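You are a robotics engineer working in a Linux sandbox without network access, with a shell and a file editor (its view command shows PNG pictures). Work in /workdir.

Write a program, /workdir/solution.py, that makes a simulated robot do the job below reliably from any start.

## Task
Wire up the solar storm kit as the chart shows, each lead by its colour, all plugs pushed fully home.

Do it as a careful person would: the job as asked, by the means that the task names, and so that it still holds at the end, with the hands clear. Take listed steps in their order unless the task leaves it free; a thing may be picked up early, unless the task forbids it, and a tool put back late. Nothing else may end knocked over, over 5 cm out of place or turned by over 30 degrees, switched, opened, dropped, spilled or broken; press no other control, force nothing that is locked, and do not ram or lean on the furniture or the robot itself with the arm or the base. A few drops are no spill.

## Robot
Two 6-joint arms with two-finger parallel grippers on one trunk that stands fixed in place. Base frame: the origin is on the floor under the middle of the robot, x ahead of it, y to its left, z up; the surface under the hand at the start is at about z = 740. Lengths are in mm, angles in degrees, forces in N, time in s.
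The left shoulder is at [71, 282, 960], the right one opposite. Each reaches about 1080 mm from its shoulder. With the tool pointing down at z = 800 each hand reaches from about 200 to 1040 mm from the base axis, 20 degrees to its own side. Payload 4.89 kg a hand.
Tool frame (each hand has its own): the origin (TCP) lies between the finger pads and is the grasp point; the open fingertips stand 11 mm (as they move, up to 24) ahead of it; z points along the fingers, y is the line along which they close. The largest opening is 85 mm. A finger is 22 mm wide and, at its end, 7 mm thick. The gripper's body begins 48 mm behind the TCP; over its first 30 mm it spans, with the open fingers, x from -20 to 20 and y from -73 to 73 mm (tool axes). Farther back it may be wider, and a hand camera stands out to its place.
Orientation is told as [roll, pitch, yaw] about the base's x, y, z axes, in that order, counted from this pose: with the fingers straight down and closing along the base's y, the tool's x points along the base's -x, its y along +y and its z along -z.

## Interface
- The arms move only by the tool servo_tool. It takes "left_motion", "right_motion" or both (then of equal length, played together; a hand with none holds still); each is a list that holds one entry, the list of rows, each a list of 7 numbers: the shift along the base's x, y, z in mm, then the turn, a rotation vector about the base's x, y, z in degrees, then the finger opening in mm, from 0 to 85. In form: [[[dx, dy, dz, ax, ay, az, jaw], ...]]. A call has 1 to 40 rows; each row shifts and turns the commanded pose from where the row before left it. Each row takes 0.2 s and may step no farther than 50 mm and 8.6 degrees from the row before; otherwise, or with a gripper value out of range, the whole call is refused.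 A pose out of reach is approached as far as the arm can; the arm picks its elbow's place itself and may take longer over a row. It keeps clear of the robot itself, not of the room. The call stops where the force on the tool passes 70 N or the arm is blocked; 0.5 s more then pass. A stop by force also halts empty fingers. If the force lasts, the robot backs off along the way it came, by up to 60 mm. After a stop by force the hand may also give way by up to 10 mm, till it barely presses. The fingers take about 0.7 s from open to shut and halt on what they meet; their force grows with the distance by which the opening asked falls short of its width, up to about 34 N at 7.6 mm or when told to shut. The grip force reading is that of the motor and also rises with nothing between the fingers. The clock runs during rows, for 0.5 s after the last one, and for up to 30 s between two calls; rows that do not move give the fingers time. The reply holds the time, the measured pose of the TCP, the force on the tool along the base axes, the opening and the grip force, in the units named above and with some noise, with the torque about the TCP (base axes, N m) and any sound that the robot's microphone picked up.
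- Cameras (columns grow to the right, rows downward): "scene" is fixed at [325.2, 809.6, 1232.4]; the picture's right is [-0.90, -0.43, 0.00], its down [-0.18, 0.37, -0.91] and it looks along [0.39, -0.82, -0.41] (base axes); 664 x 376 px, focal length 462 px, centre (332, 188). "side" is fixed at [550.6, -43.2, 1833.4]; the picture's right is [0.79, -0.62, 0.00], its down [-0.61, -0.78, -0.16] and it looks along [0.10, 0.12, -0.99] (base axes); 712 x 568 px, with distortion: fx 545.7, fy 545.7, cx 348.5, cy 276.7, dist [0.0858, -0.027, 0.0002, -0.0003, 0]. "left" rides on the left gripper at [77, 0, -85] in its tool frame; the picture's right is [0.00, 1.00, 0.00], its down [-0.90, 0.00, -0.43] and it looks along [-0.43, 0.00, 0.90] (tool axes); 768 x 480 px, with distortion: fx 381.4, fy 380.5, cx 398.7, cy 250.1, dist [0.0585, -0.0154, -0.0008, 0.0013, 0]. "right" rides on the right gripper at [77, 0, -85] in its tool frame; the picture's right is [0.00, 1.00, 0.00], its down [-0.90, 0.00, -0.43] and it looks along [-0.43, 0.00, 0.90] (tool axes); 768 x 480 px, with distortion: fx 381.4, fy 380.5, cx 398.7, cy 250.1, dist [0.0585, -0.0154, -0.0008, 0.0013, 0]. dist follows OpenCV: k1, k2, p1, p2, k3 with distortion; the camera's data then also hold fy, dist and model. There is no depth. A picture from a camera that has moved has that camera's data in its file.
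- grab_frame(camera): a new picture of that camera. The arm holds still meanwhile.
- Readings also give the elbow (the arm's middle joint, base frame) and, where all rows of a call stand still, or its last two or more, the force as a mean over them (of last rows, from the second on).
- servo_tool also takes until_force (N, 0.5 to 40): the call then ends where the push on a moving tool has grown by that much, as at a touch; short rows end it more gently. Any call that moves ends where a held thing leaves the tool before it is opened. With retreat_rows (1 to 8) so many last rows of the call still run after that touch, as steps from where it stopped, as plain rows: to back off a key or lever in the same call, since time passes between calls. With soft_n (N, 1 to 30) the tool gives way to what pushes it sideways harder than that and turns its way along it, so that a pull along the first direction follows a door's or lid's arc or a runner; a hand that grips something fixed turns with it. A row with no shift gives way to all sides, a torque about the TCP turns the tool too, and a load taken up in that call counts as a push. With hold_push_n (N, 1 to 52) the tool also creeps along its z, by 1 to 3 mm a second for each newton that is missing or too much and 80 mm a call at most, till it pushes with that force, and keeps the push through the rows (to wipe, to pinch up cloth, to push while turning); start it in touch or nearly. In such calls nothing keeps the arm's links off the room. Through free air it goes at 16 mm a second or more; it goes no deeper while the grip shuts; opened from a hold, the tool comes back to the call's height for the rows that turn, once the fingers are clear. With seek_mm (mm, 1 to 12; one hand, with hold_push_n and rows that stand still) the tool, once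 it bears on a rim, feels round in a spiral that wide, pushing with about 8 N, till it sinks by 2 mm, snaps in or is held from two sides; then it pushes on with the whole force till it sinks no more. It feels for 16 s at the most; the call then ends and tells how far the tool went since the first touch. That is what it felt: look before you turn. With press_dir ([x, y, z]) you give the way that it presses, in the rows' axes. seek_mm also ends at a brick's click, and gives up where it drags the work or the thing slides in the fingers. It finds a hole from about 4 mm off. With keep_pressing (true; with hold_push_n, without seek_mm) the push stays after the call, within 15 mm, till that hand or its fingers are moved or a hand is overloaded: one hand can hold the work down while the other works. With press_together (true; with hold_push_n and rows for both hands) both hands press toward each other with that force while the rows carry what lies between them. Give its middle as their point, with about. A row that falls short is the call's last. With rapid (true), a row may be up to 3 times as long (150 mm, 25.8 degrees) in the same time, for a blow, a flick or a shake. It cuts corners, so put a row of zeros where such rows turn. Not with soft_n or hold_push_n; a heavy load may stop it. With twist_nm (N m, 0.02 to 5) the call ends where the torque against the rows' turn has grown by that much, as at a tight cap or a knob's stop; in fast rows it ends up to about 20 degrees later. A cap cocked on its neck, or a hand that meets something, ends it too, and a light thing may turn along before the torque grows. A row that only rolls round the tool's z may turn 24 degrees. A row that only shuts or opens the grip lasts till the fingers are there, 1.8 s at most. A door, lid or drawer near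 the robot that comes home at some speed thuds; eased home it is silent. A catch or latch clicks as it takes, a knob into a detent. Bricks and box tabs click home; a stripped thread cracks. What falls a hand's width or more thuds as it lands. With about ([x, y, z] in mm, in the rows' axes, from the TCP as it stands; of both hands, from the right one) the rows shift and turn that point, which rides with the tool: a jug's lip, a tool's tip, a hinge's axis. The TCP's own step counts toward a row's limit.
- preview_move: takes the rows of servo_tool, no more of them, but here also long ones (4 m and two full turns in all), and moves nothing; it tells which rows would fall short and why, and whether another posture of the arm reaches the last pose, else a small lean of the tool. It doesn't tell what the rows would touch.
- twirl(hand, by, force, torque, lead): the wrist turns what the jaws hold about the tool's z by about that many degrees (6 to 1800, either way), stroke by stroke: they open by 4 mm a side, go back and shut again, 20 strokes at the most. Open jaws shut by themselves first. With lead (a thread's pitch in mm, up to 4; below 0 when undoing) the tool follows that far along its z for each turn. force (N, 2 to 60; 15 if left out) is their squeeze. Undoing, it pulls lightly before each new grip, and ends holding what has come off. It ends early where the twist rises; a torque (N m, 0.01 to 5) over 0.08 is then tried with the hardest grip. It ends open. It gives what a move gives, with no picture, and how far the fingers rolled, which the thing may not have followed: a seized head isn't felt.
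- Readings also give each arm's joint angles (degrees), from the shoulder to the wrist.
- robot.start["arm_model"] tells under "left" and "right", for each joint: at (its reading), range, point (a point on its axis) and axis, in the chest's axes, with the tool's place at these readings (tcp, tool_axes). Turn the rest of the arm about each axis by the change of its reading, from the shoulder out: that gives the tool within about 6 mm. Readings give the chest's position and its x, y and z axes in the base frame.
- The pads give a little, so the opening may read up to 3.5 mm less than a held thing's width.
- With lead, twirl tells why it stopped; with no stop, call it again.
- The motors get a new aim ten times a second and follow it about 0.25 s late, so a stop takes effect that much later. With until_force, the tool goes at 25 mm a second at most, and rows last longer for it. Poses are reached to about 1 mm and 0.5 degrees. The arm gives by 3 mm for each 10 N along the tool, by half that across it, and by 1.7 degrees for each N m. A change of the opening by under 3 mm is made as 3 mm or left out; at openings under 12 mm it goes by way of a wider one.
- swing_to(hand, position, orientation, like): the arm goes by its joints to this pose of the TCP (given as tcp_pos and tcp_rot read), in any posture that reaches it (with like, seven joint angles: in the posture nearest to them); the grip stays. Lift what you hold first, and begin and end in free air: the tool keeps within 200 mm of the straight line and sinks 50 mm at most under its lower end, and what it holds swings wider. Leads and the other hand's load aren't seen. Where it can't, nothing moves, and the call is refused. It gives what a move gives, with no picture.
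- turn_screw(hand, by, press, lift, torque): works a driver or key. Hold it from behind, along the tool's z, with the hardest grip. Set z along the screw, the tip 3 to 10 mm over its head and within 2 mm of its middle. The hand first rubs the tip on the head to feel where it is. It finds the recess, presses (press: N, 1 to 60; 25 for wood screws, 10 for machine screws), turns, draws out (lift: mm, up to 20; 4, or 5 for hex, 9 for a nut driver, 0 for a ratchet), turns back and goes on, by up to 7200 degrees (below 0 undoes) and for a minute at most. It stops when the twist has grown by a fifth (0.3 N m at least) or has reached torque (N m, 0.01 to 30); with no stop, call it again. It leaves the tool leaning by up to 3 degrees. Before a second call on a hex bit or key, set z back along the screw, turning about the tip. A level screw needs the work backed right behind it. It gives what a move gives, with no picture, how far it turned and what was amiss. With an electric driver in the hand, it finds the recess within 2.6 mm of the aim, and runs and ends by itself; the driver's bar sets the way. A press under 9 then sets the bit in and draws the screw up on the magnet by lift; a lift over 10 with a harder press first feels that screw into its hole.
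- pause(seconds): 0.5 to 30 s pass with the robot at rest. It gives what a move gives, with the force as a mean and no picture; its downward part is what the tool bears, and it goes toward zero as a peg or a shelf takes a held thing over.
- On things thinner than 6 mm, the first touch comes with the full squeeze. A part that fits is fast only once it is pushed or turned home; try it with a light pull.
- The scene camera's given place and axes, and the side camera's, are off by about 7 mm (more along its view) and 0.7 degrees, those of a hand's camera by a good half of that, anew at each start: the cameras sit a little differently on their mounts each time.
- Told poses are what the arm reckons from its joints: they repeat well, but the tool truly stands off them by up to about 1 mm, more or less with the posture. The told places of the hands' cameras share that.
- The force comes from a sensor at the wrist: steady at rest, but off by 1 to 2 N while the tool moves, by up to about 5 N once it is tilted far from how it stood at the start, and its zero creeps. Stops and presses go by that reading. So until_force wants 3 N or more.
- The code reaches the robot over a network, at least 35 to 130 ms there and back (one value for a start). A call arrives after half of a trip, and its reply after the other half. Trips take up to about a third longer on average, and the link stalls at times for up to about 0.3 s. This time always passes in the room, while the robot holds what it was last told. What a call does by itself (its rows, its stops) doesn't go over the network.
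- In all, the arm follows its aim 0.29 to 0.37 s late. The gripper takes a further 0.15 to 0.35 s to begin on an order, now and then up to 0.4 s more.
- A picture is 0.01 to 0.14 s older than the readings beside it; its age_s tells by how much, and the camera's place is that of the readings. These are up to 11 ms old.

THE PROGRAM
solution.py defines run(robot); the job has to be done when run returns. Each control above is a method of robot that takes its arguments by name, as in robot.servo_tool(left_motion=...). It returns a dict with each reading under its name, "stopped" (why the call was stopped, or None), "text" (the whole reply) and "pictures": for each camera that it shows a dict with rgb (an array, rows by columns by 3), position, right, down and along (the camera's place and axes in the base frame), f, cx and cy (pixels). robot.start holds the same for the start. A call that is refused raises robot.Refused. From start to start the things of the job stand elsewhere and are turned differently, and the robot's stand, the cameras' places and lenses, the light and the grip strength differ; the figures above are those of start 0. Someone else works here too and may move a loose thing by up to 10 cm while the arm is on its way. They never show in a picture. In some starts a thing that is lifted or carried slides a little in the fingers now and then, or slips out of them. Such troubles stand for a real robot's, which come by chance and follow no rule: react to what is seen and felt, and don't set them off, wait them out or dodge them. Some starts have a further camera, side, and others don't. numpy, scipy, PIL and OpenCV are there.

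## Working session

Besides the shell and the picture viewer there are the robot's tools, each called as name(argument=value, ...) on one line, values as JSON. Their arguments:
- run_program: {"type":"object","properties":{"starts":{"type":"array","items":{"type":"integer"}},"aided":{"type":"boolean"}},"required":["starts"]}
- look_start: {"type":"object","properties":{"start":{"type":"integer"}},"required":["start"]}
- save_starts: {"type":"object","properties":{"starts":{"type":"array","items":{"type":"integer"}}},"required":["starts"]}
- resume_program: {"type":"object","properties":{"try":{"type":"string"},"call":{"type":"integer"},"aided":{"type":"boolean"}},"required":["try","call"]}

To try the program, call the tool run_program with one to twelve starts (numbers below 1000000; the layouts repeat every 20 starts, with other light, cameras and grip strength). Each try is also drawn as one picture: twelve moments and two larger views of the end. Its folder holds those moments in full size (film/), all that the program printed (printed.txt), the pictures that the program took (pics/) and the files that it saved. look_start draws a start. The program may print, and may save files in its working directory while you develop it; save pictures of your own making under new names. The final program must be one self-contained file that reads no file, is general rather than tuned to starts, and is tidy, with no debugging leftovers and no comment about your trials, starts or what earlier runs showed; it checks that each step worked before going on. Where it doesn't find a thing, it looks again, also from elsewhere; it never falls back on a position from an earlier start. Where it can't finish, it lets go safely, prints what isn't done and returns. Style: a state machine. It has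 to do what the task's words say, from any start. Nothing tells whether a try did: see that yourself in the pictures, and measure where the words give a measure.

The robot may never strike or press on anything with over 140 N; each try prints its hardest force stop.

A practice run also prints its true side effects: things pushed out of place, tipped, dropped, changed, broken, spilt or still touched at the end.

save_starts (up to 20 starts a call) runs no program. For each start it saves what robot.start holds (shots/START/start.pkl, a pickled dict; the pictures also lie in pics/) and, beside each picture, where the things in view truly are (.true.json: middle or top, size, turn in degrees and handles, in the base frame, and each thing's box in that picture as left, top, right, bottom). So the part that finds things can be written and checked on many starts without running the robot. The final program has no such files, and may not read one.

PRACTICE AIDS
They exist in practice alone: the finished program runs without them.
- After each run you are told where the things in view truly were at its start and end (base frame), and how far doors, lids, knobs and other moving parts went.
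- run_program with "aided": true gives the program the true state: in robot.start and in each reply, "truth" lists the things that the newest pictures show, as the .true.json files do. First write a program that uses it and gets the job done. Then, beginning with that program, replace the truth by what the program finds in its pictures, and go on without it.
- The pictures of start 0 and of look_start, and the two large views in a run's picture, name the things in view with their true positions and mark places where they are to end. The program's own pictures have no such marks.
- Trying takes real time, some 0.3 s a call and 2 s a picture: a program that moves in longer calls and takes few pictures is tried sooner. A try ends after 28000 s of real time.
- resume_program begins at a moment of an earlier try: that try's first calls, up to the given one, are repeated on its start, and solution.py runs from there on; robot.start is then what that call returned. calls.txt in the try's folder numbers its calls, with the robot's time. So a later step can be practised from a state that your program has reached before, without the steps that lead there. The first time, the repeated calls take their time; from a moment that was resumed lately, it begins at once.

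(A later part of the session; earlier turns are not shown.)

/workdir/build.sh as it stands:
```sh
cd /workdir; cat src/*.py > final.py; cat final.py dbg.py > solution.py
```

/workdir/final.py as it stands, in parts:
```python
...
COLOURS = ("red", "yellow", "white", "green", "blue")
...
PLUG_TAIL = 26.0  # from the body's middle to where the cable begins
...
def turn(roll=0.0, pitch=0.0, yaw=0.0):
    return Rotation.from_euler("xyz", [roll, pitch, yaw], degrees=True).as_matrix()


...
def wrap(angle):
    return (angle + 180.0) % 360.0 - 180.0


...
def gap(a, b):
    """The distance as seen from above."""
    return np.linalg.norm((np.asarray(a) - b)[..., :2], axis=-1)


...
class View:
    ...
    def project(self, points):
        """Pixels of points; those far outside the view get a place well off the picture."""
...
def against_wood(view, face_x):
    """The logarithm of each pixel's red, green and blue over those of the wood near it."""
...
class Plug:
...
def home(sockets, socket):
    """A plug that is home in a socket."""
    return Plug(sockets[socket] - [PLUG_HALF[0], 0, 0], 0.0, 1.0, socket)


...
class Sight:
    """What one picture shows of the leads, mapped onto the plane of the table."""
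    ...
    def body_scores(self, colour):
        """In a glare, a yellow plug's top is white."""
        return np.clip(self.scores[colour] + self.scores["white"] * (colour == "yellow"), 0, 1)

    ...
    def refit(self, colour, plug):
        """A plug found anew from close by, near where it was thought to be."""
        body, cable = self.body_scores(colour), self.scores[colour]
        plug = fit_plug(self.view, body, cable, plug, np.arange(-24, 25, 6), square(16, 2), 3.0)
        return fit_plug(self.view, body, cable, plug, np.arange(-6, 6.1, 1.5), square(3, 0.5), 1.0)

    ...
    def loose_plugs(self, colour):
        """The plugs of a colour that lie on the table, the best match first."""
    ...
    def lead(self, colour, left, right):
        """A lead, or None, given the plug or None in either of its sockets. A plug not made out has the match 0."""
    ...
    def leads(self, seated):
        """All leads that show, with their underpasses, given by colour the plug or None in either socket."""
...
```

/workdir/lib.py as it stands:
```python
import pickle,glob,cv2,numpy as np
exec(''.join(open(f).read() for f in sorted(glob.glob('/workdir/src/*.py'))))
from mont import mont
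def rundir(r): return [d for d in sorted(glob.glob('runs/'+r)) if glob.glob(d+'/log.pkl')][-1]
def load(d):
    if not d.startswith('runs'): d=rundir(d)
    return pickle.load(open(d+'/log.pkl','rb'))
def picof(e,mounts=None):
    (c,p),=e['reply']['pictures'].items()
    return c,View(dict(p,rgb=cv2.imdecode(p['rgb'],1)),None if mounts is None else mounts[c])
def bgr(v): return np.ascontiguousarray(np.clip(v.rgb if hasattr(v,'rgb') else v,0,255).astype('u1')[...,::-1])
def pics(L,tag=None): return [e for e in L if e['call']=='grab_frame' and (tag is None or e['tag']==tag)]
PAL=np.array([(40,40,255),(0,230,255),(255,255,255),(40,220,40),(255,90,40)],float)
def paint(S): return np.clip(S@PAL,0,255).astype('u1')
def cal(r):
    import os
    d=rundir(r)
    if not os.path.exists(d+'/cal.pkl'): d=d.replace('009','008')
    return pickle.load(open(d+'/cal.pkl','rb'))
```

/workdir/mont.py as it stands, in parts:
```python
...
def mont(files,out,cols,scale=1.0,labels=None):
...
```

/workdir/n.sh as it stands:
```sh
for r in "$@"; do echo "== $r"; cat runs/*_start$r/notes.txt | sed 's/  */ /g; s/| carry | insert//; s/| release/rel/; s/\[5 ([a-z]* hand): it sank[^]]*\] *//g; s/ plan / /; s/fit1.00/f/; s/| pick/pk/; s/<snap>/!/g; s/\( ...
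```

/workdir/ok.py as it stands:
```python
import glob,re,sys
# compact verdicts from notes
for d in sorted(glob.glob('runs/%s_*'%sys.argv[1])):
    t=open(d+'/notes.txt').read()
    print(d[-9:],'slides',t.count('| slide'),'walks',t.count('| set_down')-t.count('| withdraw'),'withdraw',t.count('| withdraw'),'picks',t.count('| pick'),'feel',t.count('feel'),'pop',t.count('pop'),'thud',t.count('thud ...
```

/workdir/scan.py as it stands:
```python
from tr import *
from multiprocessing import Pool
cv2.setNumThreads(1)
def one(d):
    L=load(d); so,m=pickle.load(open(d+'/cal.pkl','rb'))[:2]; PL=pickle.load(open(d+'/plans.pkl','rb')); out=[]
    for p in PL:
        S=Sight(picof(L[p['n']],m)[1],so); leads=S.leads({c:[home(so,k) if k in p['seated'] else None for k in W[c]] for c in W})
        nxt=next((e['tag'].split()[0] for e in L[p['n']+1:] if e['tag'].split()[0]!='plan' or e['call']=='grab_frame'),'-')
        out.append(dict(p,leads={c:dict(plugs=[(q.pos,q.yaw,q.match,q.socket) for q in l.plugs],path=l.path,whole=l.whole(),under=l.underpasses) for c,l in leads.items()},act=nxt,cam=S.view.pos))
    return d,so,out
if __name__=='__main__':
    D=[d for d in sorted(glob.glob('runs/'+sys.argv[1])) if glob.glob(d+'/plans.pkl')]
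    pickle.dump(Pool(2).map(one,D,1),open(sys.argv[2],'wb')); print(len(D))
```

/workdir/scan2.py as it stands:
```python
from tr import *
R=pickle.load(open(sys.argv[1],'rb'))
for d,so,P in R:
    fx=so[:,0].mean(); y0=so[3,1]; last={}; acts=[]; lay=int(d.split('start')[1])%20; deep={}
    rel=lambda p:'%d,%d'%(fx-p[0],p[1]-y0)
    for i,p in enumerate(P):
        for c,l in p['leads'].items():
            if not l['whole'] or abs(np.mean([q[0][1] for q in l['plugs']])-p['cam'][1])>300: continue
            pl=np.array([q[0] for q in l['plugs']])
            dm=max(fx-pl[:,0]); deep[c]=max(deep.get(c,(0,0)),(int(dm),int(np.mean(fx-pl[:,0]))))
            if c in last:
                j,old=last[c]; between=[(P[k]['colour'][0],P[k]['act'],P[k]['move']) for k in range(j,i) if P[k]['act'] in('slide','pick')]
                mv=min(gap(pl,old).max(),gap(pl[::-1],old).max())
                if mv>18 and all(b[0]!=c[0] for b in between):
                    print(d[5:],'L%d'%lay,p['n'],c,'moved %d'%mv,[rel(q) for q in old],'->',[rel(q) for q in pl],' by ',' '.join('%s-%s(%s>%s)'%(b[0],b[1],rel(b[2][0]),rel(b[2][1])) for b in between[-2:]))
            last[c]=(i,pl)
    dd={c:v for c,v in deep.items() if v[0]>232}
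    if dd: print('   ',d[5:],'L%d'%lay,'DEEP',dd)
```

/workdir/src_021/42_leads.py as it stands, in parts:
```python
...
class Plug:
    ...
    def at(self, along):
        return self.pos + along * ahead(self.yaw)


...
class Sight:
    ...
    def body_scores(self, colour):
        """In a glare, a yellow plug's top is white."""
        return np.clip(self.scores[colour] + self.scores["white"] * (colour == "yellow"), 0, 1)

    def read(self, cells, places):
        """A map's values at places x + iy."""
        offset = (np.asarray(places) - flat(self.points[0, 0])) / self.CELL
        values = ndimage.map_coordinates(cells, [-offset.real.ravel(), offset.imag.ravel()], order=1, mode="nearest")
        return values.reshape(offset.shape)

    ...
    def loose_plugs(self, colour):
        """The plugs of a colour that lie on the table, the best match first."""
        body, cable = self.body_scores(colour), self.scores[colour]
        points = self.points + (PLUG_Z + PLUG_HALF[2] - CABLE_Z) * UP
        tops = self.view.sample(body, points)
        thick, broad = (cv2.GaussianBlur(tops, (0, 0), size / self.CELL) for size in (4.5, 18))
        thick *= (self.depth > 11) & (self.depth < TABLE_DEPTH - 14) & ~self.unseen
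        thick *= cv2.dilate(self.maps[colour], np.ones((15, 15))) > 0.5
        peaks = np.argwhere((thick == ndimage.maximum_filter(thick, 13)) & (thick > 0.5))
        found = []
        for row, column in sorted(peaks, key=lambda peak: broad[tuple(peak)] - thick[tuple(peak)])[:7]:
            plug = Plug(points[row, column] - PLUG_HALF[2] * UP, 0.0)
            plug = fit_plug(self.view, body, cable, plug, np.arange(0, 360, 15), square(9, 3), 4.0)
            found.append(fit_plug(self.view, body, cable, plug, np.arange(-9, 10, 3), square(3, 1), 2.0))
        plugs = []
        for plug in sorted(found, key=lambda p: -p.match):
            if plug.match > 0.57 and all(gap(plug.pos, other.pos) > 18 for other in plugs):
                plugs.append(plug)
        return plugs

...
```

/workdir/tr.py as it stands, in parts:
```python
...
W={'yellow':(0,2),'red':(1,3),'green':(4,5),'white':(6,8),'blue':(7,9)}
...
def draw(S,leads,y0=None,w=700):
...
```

```bash
cd /workdir && python ok.py 022; for s in 255 275 295 315 335; do echo "== $s"; sed 's/  */ /g; s/| carry | insert//; s/| release/rel/; s/\[5 ([a-z]* hand): it sank[^]]*\] *//g; s/ plan / /; s/fit1.00/f/; s/| pick/pk/; s/<snap>/!/g' runs/022_start$s/notes.txt | grep -E '^[0-9]* [0-9]*s [YWR] .*\{' | cut -c1-150; done; python scan.py '022_*' scan22.pkl && python scan2.py scan22.pkl | cut -c1-200
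```

```text
_start255 slides 5 walks 1 withdraw 0 picks 11 feel 0 pop 0 thud 0 none 0 ['412'] 
_start272 slides 2 walks 1 withdraw 0 picks 11 feel 0 pop 0 thud 0 none 0 ['363'] 
_start275 slides 4 walks 0 withdraw 0 picks 10 feel 0 pop 0 thud 0 none 0 ['373'] 
_start276 slides 1 walks 1 withdraw 0 picks 11 feel 0 pop 0 thud 0 none 0 ['356'] 
_start292 slides 2 walks 1 withdraw 0 picks 11 feel 0 pop 0 thud 0 none 0 ['365'] 
_start295 slides 6 walks 0 withdraw 0 picks 10 feel 0 pop 0 thud 0 none 0 ['428'] 
_start315 slides 4 walks 0 withdraw 0 picks 10 feel 0 pop 0 thud 0 none 0 ['394'] 
_start335 slides 5 walks 0 withdraw 0 picks 10 feel 0 pop 0 thud 0 none 0 ['399'] 
== 255
28 45s Y {163,27@12 140,-73@11 u:} 2.66 slide^ 226,12>297,-12 | slide g3.2 
38 63s Y {234,10@18 139,-73@11 u:} 1.27 139,-73>96,44@43 pk f/2 g12.8 | set_down 
50 83s Y {232,41@69 98,44@58 u:} 2.02 slide 263,-79>263,-114 | slide g2.8 
61 101s Y {252,10@78 110,31@66 u:} 0.56 252,10>#0 pk fit0.97/2 g12.8  ! push8.5 rel 0:-0.0 
76 127s Y {in 96,33@-45 u:} 0.00 96,33>#2 pk f/1 g12.8  ! push9.2 rel 2:-0.8 
147 248s W {33,104@-5 43,1@-8 u:y} 1.07 slide 217,59>363,6 | slide g2.8 
157 266s W {192,88@5 183,-5@8 u:} 0.34 183,-5>#6 pk f/1 g12.8  ! push8.8 rel 6:-1.3 
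172 290s W {in 182,70@79 u:} 0.11 182,70>#8 pk fit0.96/1 g12.8  ! push9.2 rel 8:-1.2 
186 318s R {176,240@5 167,137@4 u:} 1.13 slide 279,234>353,221 | slide g2.8 
197 334s R {251,240@11 167,137@2 u:} 1.61 slide 271,123>304,135 | slide g3.2 
208 349s R {250,240@12 199,142@-1 u:} 0.15 199,142>#3 pk f/1 g12.8  ! push9.0 rel 3:-0.7 
223 372s R {243,241@93 in u:} 0.16 243,241>#1 pk f/2 g12.8  ! push8.0 rel 1:-1.0 
== 275
28 46s Y {164,26@12 142,-74@11 u:} 2.72 slide^ 247,7>340,23 | slide g3.2 
38 64s Y {255,32@4 188,-50@1 u:} 1.25 188,-50>153,45@35 
98 164s W {34,103@-5 45,0@-6 u:} 1.11 slide 215,42>289,130 | slide low5.6 
105 176s W {34,103@-6 44,0@-5 u:} 1.30 44,0>#6 pk f/0 g12.8  ! push7.8 rel 6:-2.3 
120 200s W {in 46,69@48 u:} 0.93 slide 114,-2>147,-14 | slide g3.2 
130 215s W {in 69,47@41 u:} 0.00 69,47>#8 pk fit0.98/1 g13.3  ! push8.0 rel 8:-0.6 
145 243s R {177,239@4 170,136@4 u:} 0.10 170,136>#3 pk f/1 g13.3  ! push6.9 rel 3:-2.3 
160 266s R {168,231@65 in u:} 0.06 168,231>#1 pk f/2 g13.3  ! push7.8 rel 1:-1.7 
174 291s Y {256,32@1 188,-50@1 u:} 1.47 256,32>#0 pk f/0 g12.8  ! push7.2 rel 0:-1.7 
188 315s Y {in 178,16@-79 u:} 1.10 slide 204,157>272,274 | slide g3.2 
198 333s Y {in 209,146@-71 u:} 0.08 209,146>#2 pk f/2 g12.8  ! push8.5 rel 2:-1.3 
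== 295
28 47s Y {162,26@12 140,-75@11 u:} 2.71 slide^ 239,8>334,8 | slide g3.6 
38 66s Y {257,25@11 173,-61@6 u:} 1.26 173,-61>134,45@41 
98 171s W {32,103@-5 43,0@-6 u:} 1.00 slide 217,51>290,112 | slide g3.2 low1.9 
108 190s W {103,104@-12 135,21@-16 u:} 0.30 135,21>#6 pk f/0 g12.8  ! push9.4 rel 6:-1.6 
123 215s W {in 116,73@46 u:} 0.00 116,73>#8 pk f/1 g12.8  ! push10.0 rel 8:-0.8 
137 244s R {175,239@4 179,137@5 u:} 0.10 179,137>#3 pk f/0 g12.8  ! push9.4 rel 3:-0.4 
152 268s R {167,231@65 in u:} 0.06 167,231>#1 pk f/2 g12.8  ! push9.8 rel 1:-0.8 
166 294s Y {200,-48@-33 171,-74@9 u:g} 3.35 slide 252,-15>268,78 | slide g3.2 
176 310s Y {212,28@-46 176,-69@-25 u:g} 2.01 slide 258,73>235,205 | slide g2.9 
187 327s Y {152,163@-23 172,-44@-54 u:g} 1.87 slide 280,178>290,232 | slide g3.2 
198 343s Y {174,185@-46 158,-8@-51 u:} 1.26 174,185>#0 pk f/1 g13.1  ! push9.7 rel 0:0.3 
213 367s Y {in 160,12@-70 u:} 2.02 slide 199,163>252,309 | slide g3.2 
223 386s Y {in 215,157@-75 u:} 0.10 215,157>#2 pk f/1 g12.8  ! push9.4 rel 2:-0.5 
== 315
28 47s Y {160,26@12 138,-74@11 u:} 2.71 slide^ 238,9>333,9 | slide g3.2 
38 65s Y {256,28@14 172,-61@7 u:} 1.26 172,-61>133,45@41 
98 170s W {31,103@-5 41,0@-6 u:} 1.00 slide 218,69>291,130 | slide g2.8 low2.0 
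108 188s W {100,104@-16 137,25@-16 u:} 0.30 137,25>#6 pk f/1 g12.8  ! push10.6 rel 6:-0.5 
123 213s W {in 102,80@60 u:} 0.04 102,80>#8 pk f/1 g12.8  ! push10.2 rel 8:-0.5 
137 243s R {174,240@4 161,138@4 u:} 0.10 161,138>#3 pk f/0 g13.2  ! push10.5 rel 3:-0.7 
152 267s R {165,231@65 in u:} 0.06 165,231>#1 pk f/1 g12.8  ! push9.3 rel 1:-0.5 
166 293s Y {200,-49@-25 172,-67@10 u:g} 3.45 slide 277,-15>277,99 | slide g3.2 
176 309s Y {228,29@-62 189,-47@-30 u:} 1.79 228,29>#0 pk f/1 g12.8  ! push11.3 rel 0:-0.1 
191 336s Y {in 176,50@-67 u:} 1.29 slide 210,146>283,207 | slide g2.8 
201 353s Y {in 225,127@-72 u:} 0.08 225,127>#2 pk f/2 g13.2  ! push10.5 rel 2:-0.9 
== 335
28 45s Y {163,25@12 141,-75@11 u:} 2.68 slide^ 227,12>297,-13 | slide g3.0 
38 63s Y {236,8@17 141,-75@11 u:} 1.27 141,-75>98,43@43 
88 144s W {33,103@-6 44,0@-6 u:} 1.00 slide 219,61>292,122 | slide g3.0 low2.2 
103 168s W {104,98@-22 139,24@-16 u:} 0.30 139,24>#6 pk f/1 g12.9  ! push8.5 rel 6:-0.9 
117 192s W {in 102,83@54 u:} 0.01 102,83>#8 pk fit0.99/1 g13.3  ! push7.5 rel 8:-1.1 
145 243s R {177,238@4 165,137@2 u:} 0.10 165,137>#3 pk f/1 g13.3  ! push7.0 rel 3:-1.3 
160 268s R {169,229@67 in u:} 0.06 169,229>#1 pk f/4 g12.9  ! push7.0 rel 1:-1.3 
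176 292s Y {178,-49@-9 141,-75@14 u:g} 3.31 slide 260,-40>284,92 | slide g3.0 
186 308s Y {216,29@-49 169,-57@-30 u:g} 2.05 slide 244,63>244,178 | slide g2.3 
197 324s Y {212,152@-25 169,-56@-32 u:g} 1.99 slide 275,7>329,16 | slide g2.7 
208 339s Y {210,148@-21 214,-29@-22 u:} 0.19 214,-29>#2 pk f/1 g12.9  ! push8.1 rel 2:-0.9 
223 362s Y {197,155@21 in u:} 0.00 197,155>#0 pk f/1 g13.3  ! push6.6 rel 0:-0.7 
8
    022_start255 L15 DEEP {'red': (251, 209), 'yellow': (252, 181)}
    022_start272 L12 DEEP {'red': (241, 229)}
    022_start275 L15 DEEP {'yellow': (256, 222)}
    022_start276 L16 DEEP {'green': (247, 238)}
    022_start292 L12 DEEP {'red': (239, 225)}
022_start295 L15 124 yellow moved 98 ['257,25', '174,-61'] -> ['199,-53', '172,-71']  by  w-pick(135,21>13,-195)
    022_start295 L15 DEEP {'yellow': (257, 215)}
022_start315 L15 124 yellow moved 87 ['257,28', '173,-64'] -> ['209,-45', '173,-67']  by  w-pick(137,25>13,-195)
    022_start315 L15 DEEP {'yellow': (257, 215)}
022_start335 L15 104 white moved 176 ['65,-110', '138,-74'] -> ['104,98', '139,24']  by  
022_start335 L15 118 yellow moved 79 ['235,8', '141,-73'] -> ['181,-50', '142,-74']  by  w-pick(139,24>14,-195)
022_start335 L15 132 blue moved 185 ['5,-484', '14,-474'] -> ['123,-325', '14,-474']  by  w-pick(139,24>14,-195) w-pick(102,83>13,-349)
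    022_start335 L15 DEEP {'yellow': (236, 189)}
```

```bash
cd /workdir && sed 's/  */ /g; s/| carry | insert//; s/| release/rel/; s/ plan / /; s/fit1.00/f/; s/| pick/pk/; s/<snap>/!/g' runs/022_start335/notes.txt | cut -c1-170 | sed -n 3,18p; python - <<'EOF'
from tr import *
d='runs/022_start335'; L=load(d); so,m=pickle.load(open(d+'/cal.pkl','rb'))[:2]
ims=[];lab=[]
for n,e in enumerate(L):
    if e['call']=='grab_frame' and 70<n<136 and e['tag'].split()[0]=='plan': ims.append(bgr(picof(e,m)[1])); lab.append('%d %s'%(n,e['tag']))
mont(ims,'v/a.png',3,0.6,lab)
EOF
```

```text
23 43s - survey w<y g b r y 
28 45s Y {163,25@12 141,-75@11 u:} 2.68 slide^ 227,12>297,-13 | slide g3.0 
38 63s Y {236,8@17 141,-75@11 u:} 1.27 141,-75>98,43@43 
41 69s B {138,-322@-38 195,-405@-36 u:} 0.07 195,-405>#9 
44 72s G {85,-155@-1 92,-251@-6 u:} 0.07 85,-155>#4 pk f/1 g12.9  ! push6.5 rel 4:0.0 
58 95s G {in 89,-246@-36 u:} 0.00 89,-246>#5 pk f/2 g12.9  ! push7.1 rel 5:0.0 
72 118s B {138,-322@-39 195,-405@-36 u:} 0.07 195,-405>#9 pk f/1 g12.9  ! push7.3 rel 9:-1.6 
86 141s B {1,-482@170 in u:} 5.10 14,-474>134,-474@0 
88 144s W {33,103@-6 44,0@-6 u:} 1.00 slide 219,61>292,122 | slide g3.0 low2.2 
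98 165s B {5,-484@168 in u:} 5.10 14,-474>134,-474@0 
103 168s W {104,98@-22 139,24@-16 u:} 0.30 139,24>#6 pk f/1 g12.9  ! push8.5 rel 6:-0.9 
117 192s W {in 102,83@54 u:} 0.01 102,83>#8 pk fit0.99/1 g13.3  ! push7.5 rel 8:-1.1 
131 218s B {123,-325@34 in u:} 0.00 123,-325>#7 pk fit0.92/1 g12.9  ! push6.0 rel 7:-0.1 
145 243s R {177,238@4 165,137@2 u:} 0.10 165,137>#3 pk f/1 g13.3  ! push7.0 rel 3:-1.3 
160 268s R {169,229@67 in u:} 0.06 169,229>#1 pk f/4 g12.9  ! push7.0 rel 1:-1.3 
176 292s Y {178,-49@-9 141,-75@14 u:g} 3.31 slide 260,-40>284,92 | slide g3.0 
```

View /workdir/v/a.png

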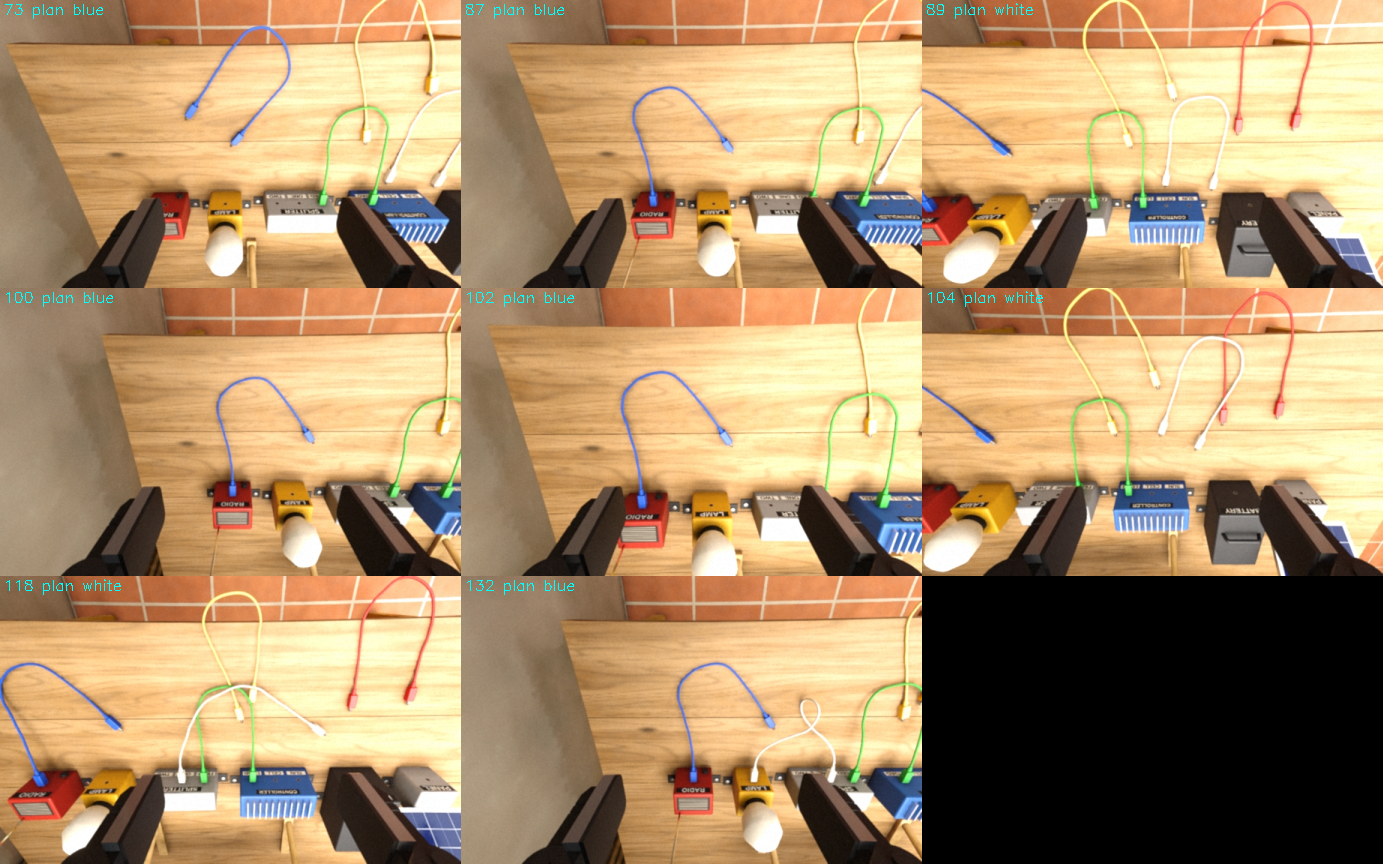

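```bash
cd /workdir && cat > b335.py <<'EOF'
from tr import *
d='runs/022_start335'; L=load(d); so,m=pickle.load(open(d+'/cal.pkl','rb'))[:2]
ims=[];lab=[]
for n in (73,87,100,102,132):
    S=Sight(picof(L[n],m)[1],so); rel=lambda q:'%d,%d'%(S.face_x-q[0],q[1]-so[3,1])
    print(n,[(rel(p.pos),int(p.yaw),round(float(p.match),2)) for p in S.loose_plugs('blue')], end=' ')
    if n>80:
        l=S.lead('blue',None,home(so,9)); print('->',[(rel(p.pos),int(p.yaw),round(float(p.match),2)) for p in l.plugs],len(l.path),end='')
    print()
    u,v=S.view.project(np.array([S.face_x-123,so[3,1]-325,750.]) if n>80 else np.array([S.face_x-138,so[3,1]-322,750.])).astype(int)
    ims+= [cv2.resize(x[v-25:v+25,u-25:u+25],None,fx=5,fy=5,interpolation=0) for x in (bgr(S.view),cv2.cvtColor((S.scores['blue']*255).astype('u1'),cv2.COLOR_GRAY2BGR),cv2.cvtColor((S.scores['white']*255).astype('u1'),cv2.COLOR_GRAY2BGR))]; lab+=[n]*3
    print('   top rgb',S.view.rgb[v-1:v+2,u-1:u+2].mean((0,1)).round(), against_wood(S.view,S.face_x)[v-1:v+2,u-1:u+2].mean((0,1)).round(2))
mont(ims,'v/a.png',6,1,lab)
EOF
python b335.py
python - <<'EOF'
from tr import *
# how often does a half-plugged lead's loose plug come out right at a seated plug, or not whole?
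for f in ('scan.pkl','scan22.pkl'):
    for d,so,P in pickle.load(open(f,'rb')):
        fx=so[:,0].mean()
        for p in P:
            l=p['leads'].get(p['colour'])
            if l is None: print(d[5:],p['n'],p['colour'],'not seen'); continue
            lo=[q for q in l['plugs'] if q[3] is None]
            if not l['whole'] or any(fx-q[0][0]<18 for q in lo): print(d[5:],p['n'],p['colour'],[('%d,%d'%(fx-q[0][0],q[0][1]-so[3,1]),round(float(q[2]),2),q[3]) for q in l['plugs']],len(l['path']))
EOF
```

```text
73 [('195,-405', -36, 0.94), ('138,-322', -39, 0.75)] 
   top rgb [155. 193. 255.] [-0.41 -0.01  0.59]
87 [('1,-482', 170, 0.68), ('124,-324', 35, 0.61)] -> [('1,-482', 170, 0.68), ('14,-474', 0, 1.0)] 497
   top rgb [162. 196. 253.] [-0.4  -0.05  0.51]
100 [('3,-475', 171, 0.66), ('123,-325', 34, 0.6)] -> [('3,-475', 171, 0.66), ('14,-474', 0, 1.0)] 141
   top rgb [164. 197. 254.] [-0.38 -0.02  0.53]
102 [('5,-484', 168, 0.68)] -> [('5,-484', 168, 0.68), ('14,-474', 0, 1.0)] 504
   top rgb [181. 214. 254.] [-0.3   0.03  0.51]
132 [('123,-325', 34, 0.69), ('2,-474', 171, 0.67)] -> [('123,-325', 34, 0.69), ('14,-474', 0, 1.0)] 409
   top rgb [161. 196. 255.] [-0.39 -0.    0.57]
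013_start175 170 yellow [('183,-41', 0.83, None), ('599,5', 0.0, None)] 374
016_start216 233 white not seen
016_start216 257 white [('227,-466', 0.62, None), ('93,-672', 0.57, None)] 205
016_start216 278 white [('260,-530', 0.73, None), ('212,-978', 0.0, None)] 405
016_start216 292 white not seen
016_start216 304 white [('249,-380', 0.73, None), ('9,-398', 0.64, None)] 503
016_start216 327 white [('277,-411', 0.64, None), ('10,-456', 0.67, None)] 537
016_start216 334 white [('223,-545', 0.74, None), ('12,-366', 0.7, None)] 405
018_start216 80 white [('14,-194', 1.0, 6), ('140,-320', 1.0, None)] 151
018_start216 138 white [('14,-194', 1.0, 6), ('140,-320', 1.0, None)] 151
022_start335 87 blue [('1,-482', 0.68, None), ('14,-474', 1.0, 9)] 497
022_start335 102 blue [('5,-484', 0.68, None), ('14,-474', 1.0, 9)] 504
```

View /workdir/v/a.png

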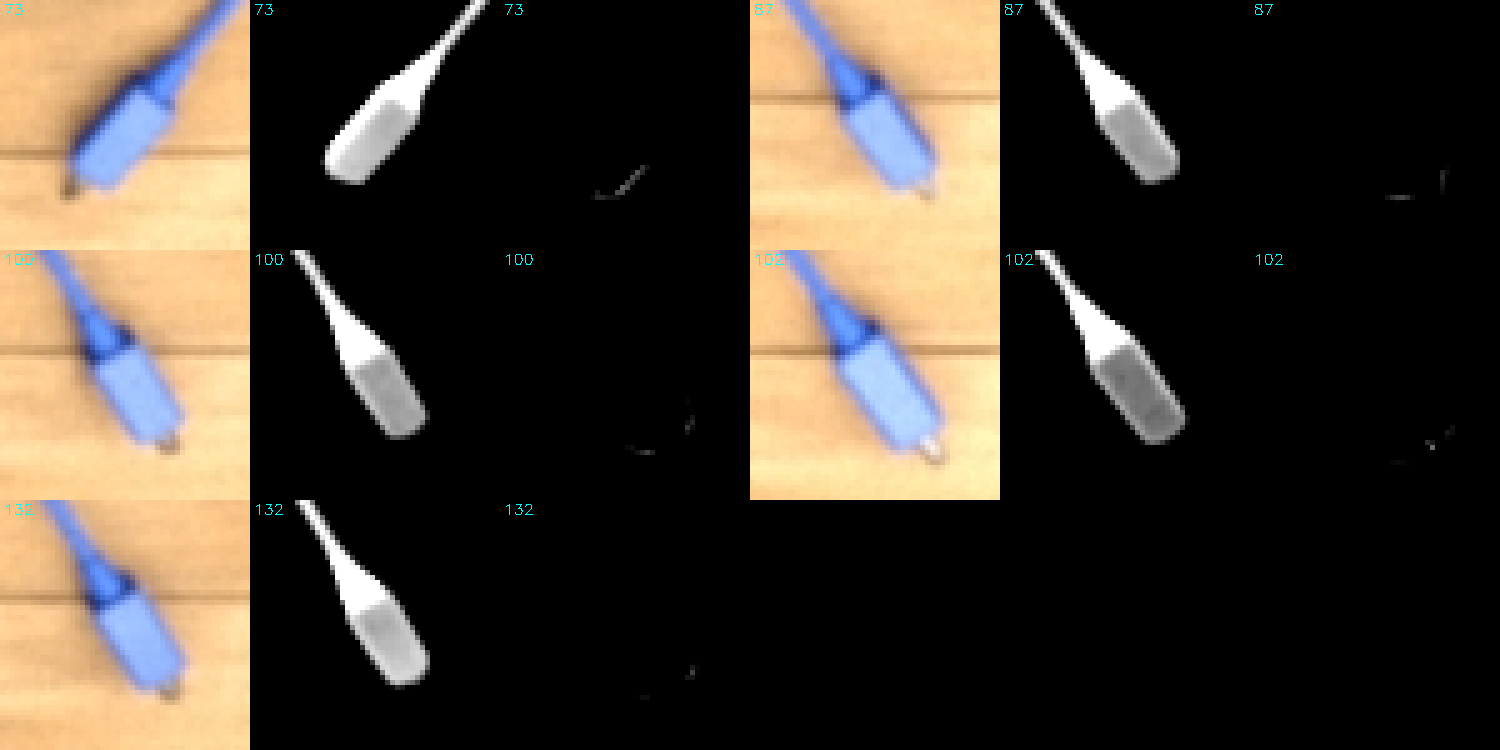

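```bash
cd /workdir && python - <<'EOF'
p='src/42_leads.py'; s=open(p).read()
old='''        """In a glare, a yellow plug's top is white."""
        return np.clip(self.scores[colour] + self.scores["white"] * (colour == "yellow"), 0, 1)
'''
new='''        """In a glare, a plug's top is paler than its cable; a yellow one's is white."""
        gain = 1.0 if colour in ("yellow", "white") else 1.8
        return np.clip(gain * self.scores[colour] + self.scores["white"] * (colour == "yellow"), 0, 1)
'''
assert old in s; s=s.replace(old,new)
old='''            if plug.match > 0.57 and all(gap(plug.pos, other.pos) > 18 for other in plugs):
                plugs.append(plug)
'''
new='''            before_devices = plug.at(-PLUG_TAIL)[0] < self.face_x
            if plug.match > 0.57 and before_devices and all(gap(plug.pos, other.pos) > 18 for other in plugs):
                plugs.append(plug)
'''
assert old in s; s=s.replace(old,new)
open(p,'w').write(s)
EOF
python b335.py | grep -v rgb; python scan.py '0[12][2-9]_*' scanB.pkl; cat > cmpscan.py <<'EOF'
from tr import *
A={d:(so,P) for f in ('scan.pkl','scan22.pkl') for d,so,P in pickle.load(open(f,'rb'))}
M={c:([],[]) for c in COLOURS}; shift={c:[] for c in COLOURS}; n=0
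for d,so,P in pickle.load(open(sys.argv[1],'rb')):
    fx=so[:,0].mean()
    for p,o in zip(P,A[d][1]):
        for c in COLOURS:
            a,b=o['leads'].get(c),p['leads'].get(c)
            f=lambda l:l and ([('%d,%d'%(fx-q[0][0],q[0][1]-so[3,1]),int(q[1]),round(float(q[2]),2)) for q in l['plugs'] if q[3] is None],len(l['path']))
            near=any(l and abs(np.mean([q[0][1] for q in l['plugs']])-p['cam'][1])<270 for l in (a,b)) or c==p['colour']
            if not near: continue
            n+=1
            if (a is None)!=(b is None) or (a and max(gap(x[0],y[0]) for x,y in zip(a['plugs'],b['plugs']))>5): print(d[5:],p['n'],c,'*'*(c==p['colour']),f(a),'=>',f(b)); continue
            if a:
                for x,y in zip(a['plugs'],b['plugs']):
                    if x[3] is None and x[2]>0: M[c][0].append(x[2]); M[c][1].append(y[2]); shift[c].append(gap(x[0],y[0]))
print(n,'leads')
for c in COLOURS: print(c,len(M[c][0]),'match pct 0/1/5/50 old',np.percentile(M[c][0],[0,1,5,50]).round(2),'new',np.percentile(M[c][1],[0,1,5,50]).round(2),'shift 50/99',np.percentile(shift[c],[50,99]).round(2))
EOF
python cmpscan.py scanB.pkl | cut -c1-220
```

```text
73 [('195,-405', -36, 0.97), ('138,-323', -39, 0.9)] 
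87 [('124,-324', 36, 0.83)] -> [('124,-324', 36, 0.83), ('14,-474', 0, 1.0)] 409
100 [('123,-325', 34, 0.85)] -> [('123,-325', 34, 0.85), ('14,-474', 0, 1.0)] 409
102 [('123,-323', 35, 0.83)] -> [('123,-323', 35, 0.83), ('14,-474', 0, 1.0)] 397
132 [('123,-325', 34, 0.89)] -> [('123,-325', 34, 0.89), ('14,-474', 0, 1.0)] 409
58
016_start200 74 green  ([('109,-187', 0, 0.61), ('119,-294', -9, 0.94)], 373) => ([('103,-191', -8, 0.77), ('119,-294', -9, 0.96)], 379)
016_start216 248 green  ([('156,-149', 28, 1.0), ('159,-285', 9, 0.0)], 315) => ([('156,-149', 28, 1.0), ('165,-285', 9, 0.0)], 309)
016_start216 304 white * ([('249,-380', 85, 0.73), ('9,-398', 121, 0.64)], 503) => ([('249,-380', 85, 0.73), ('13,-568', 55, 0.0)], 327)
016_start216 327 white * ([('277,-411', 88, 0.64), ('10,-456', 126, 0.67)], 537) => ([('277,-411', 88, 0.64), ('13,-626', 55, 0.0)], 363)
016_start216 345 white  ([('257,-396', 92, 0.96), ('17,-614', 163, 0.61)], 379) => ([('257,-396', 92, 0.96), ('17,-620', 19, 0.0)], 321)
016_start216 353 white  ([('243,-424', 90, 0.91), ('15,-617', 162, 0.62)], 344) => ([('243,-424', 90, 0.91), ('19,-629', -4, 0.0)], 285)
022_start335 87 blue * ([('1,-482', 170, 0.68)], 497) => ([('124,-324', 36, 0.83)], 409)
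022_start335 89 red  ([('177,236', 2, 0.75), ('343,-63', -82, 0.0)], 405) => ([('177,237', 4, 0.93), ('338,-65', -88, 0.0)], 405)
022_start335 102 blue * ([('5,-484', 168, 0.68)], 504) => ([('123,-323', 35, 0.83)], 397)
022_start335 104 red  ([('177,236', 2, 0.77), ('164,134', -7, 0.0)], 375) => ([('176,237', 4, 0.97), ('341,-66', -93, 0.0)], 405)
2590 leads
red 443 match pct 0/1/5/50 old [0.67 0.75 0.88 1.  ] new [0.67 0.78 0.91 1.  ] shift 50/99 [0.35 1.86]
yellow 781 match pct 0/1/5/50 old [0.57 0.62 0.71 0.98] new [0.57 0.62 0.71 0.98] shift 50/99 [0. 0.]
white 733 match pct 0/1/5/50 old [0.57 0.66 0.82 0.99] new [0.57 0.66 0.82 0.99] shift 50/99 [0. 0.]
green 716 match pct 0/1/5/50 old [0.59 0.65 0.8  0.99] new [0.61 0.66 0.81 1.  ] shift 50/99 [0.36 1.23]
blue 374 match pct 0/1/5/50 old [0.57 0.68 0.82 0.97] new [0.81 0.84 0.94 0.99] shift 50/99 [0.27 1.53]
```

```bash
cd /workdir && cat > refitcmp.py <<'EOF'
from tr import *
from multiprocessing import Pool
cv2.setNumThreads(1)
exec(''.join(open(f).read() for f in sorted(glob.glob('/workdir/src_021/*.py'))),sys.modules.setdefault('old',type(sys)('old')).__dict__); OLD=sys.modules['old']
def one(d):
    L=load(d); so,m=pickle.load(open(d+'/cal.pkl','rb'))[:2]; PL=pickle.load(open(d+'/plans.pkl','rb')); out=[]
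    for n,e in enumerate(L):
        t=e['tag'].split()
        if e['call']=='grab_frame' and t[0]=='pick' and t[1] in('red','green','blue'):
            p=[p for p in PL if p['n']<n][-1]; side,v=picof(e,m); yaw=L[n-1]['reply'].get(side+'_tcp_rot',[0,0,0])[2]
            g=Plug(p['move'][0],yaw); a,b=(S(v,so).refit(t[1],g) for S in (OLD.Sight,Sight))
            out.append((d[5:],n,t[1],*((b.pos-a.pos)@turn(yaw=a.yaw))[:2],wrap(b.yaw-a.yaw),a.match,b.match))
    return out
if __name__=='__main__':
    R=sum(Pool(2).map(one,[d for d in sorted(glob.glob('runs/01[359]_*')+glob.glob('runs/022_*'))],1),[])
    for c in ('red','green','blue'):
        X=np.array([r[3:] for r in R if r[2]==c]); print(c,len(X),'mean',X.mean(0).round(2),'min',X.min(0).round(2),'max',X.max(0).round(2))
EOF
python refitcmp.py; python - <<'EOF'
from tr import *
d='runs/022_start335'; L=load(d); so,m=pickle.load(open(d+'/cal.pkl','rb'))[:2]
S=Sight(picof(L[89],m)[1],so); rel=lambda q:'%d,%d'%(S.face_x-q[0],q[1]-so[3,1]); ims=[]
print([(rel(p.pos),int(p.yaw),round(float(p.match),2)) for p in S.loose_plugs('red')])
ims.append(draw(S,S.leads({c:[home(so,k) if k in (4,5,9) else None for k in W[c]] for c in W}))[0])
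ims.append(cv2.cvtColor((S.body_scores('red')*255).astype('u1'),cv2.COLOR_GRAY2BGR))
mont(ims,'v/a.png',2,1)
EOF
```

```text
red 85 mean [-0.05 -0.   -0.01  1.    1.  ] min [-0.44 -0.07 -0.34  0.96  0.99] max [0.2  0.08 0.29 1.   1.  ]
green 82 mean [ 0.13  0.   -0.01  1.    1.  ] min [-0.16 -0.03 -0.25  1.    1.  ] max [0.25 0.04 0.21 1.   1.  ]
blue 89 mean [ 0.12 -0.    0.01  1.    1.  ] min [-0.35 -0.08 -0.12  0.93  1.  ] max [0.32 0.05 0.18 1.   1.  ]
[('177,237', 4, 0.93), ('170,133', 2, 0.73), ('212,229', -167, 0.58)]
```

View /workdir/v/a.png

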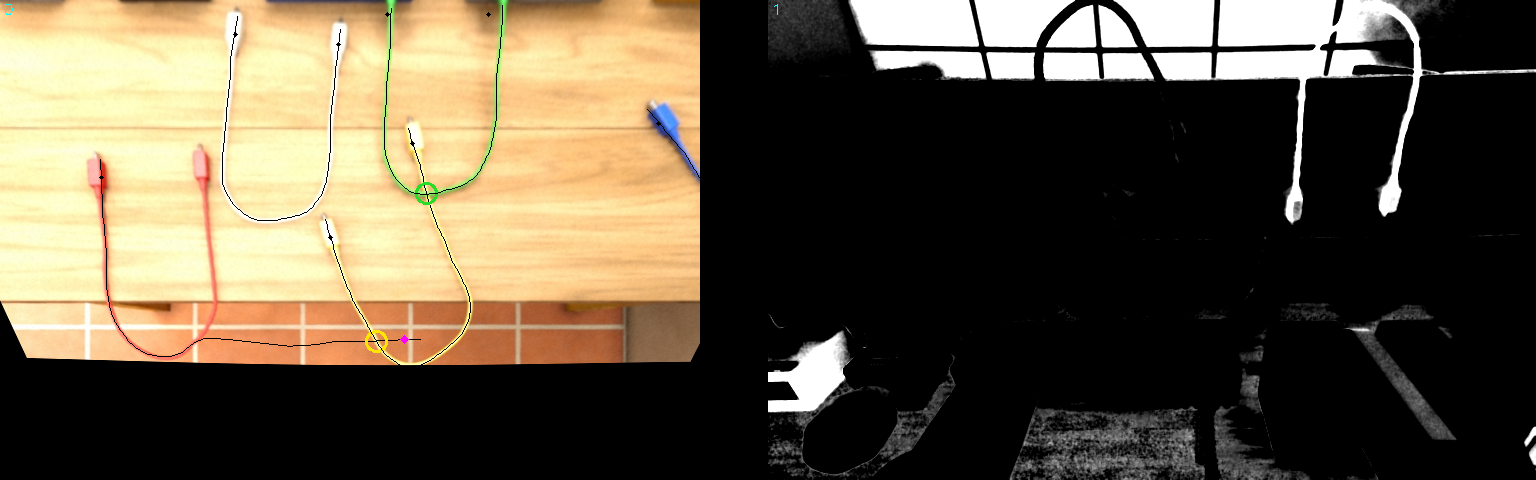

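```bash
cd /workdir && sh build.sh && awk 'length>120' final.py | wc -l && python -c "import ast;ast.parse(open('solution.py').read())" && diff final_021.py final.py
```

```text
0
477,478c477,479
<         """In a glare, a yellow plug's top is white."""
<         return np.clip(self.scores[colour] + self.scores["white"] * (colour == "yellow"), 0, 1)
---
>         """In a glare, a plug's top is paler than its cable; a yellow one's is white."""
>         gain = 1.0 if colour in ("yellow", "white") else 1.8
>         return np.clip(gain * self.scores[colour] + self.scores["white"] * (colour == "yellow"), 0, 1)
533c534,535
<             if plug.match > 0.57 and all(gap(plug.pos, other.pos) > 18 for other in plugs):
---
>             before_devices = plug.at(-PLUG_TAIL)[0] < self.face_x
>             if plug.match > 0.57 and before_devices and all(gap(plug.pos, other.pos) > 18 for other in plugs):
746a749
>         self.strays = [plug for other in leads.keys() - {colour} for plug in leads[other].plugs if plug.socket is None]
805a809,825
>     def shoving_costs(self, grip, shapes):
>         """For each shape that a node is drawn into: the cost of shoving another lead's plug toward the table's edge.
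> 
>         The cable is stiff, so near the grip it goes along with the hand even where it is slack.
>         """
>         trailed = shapes - self.nodes
>         pushed = np.outer(trailed[:, grip], ramp(abs(self.runs - self.runs[grip]), 260, 80))
>         ways = np.where(abs(pushed) > abs(trailed), pushed, trailed)[..., None] + 1e-6
>         costs = np.zeros(len(shapes))
>         for plug in self.strays:
>             offsets = np.array([flat(plug.at(along)) for along in (-14, 0, 14)]) - self.nodes[:, None]
>             shares = np.clip((offsets / ways).real, 0, 1)
>             met = (shares > 0) & (abs(shares * ways - offsets) < 20) & (abs(ways) > 5)
>             depths = self.sight.face_x - plug.pos[0] - (1 - shares) * ways.real
>             costs = np.maximum(costs, 5 * (met * ramp(depths, TABLE_DEPTH - 63, TABLE_DEPTH - 23)).max((1, 2)))
>         return costs
> 
886c906
<         costs = (self.plugging_costs(shapes, self.yaws + turned, 14.0).min((1, 2))
---
>         costs = (self.plugging_costs(shapes, self.yaws + turned, 14.0).min((1, 2)) + self.shoving_costs(k, shapes)
922a943
>         costs += self.shoving_costs(-end, shapes)
```

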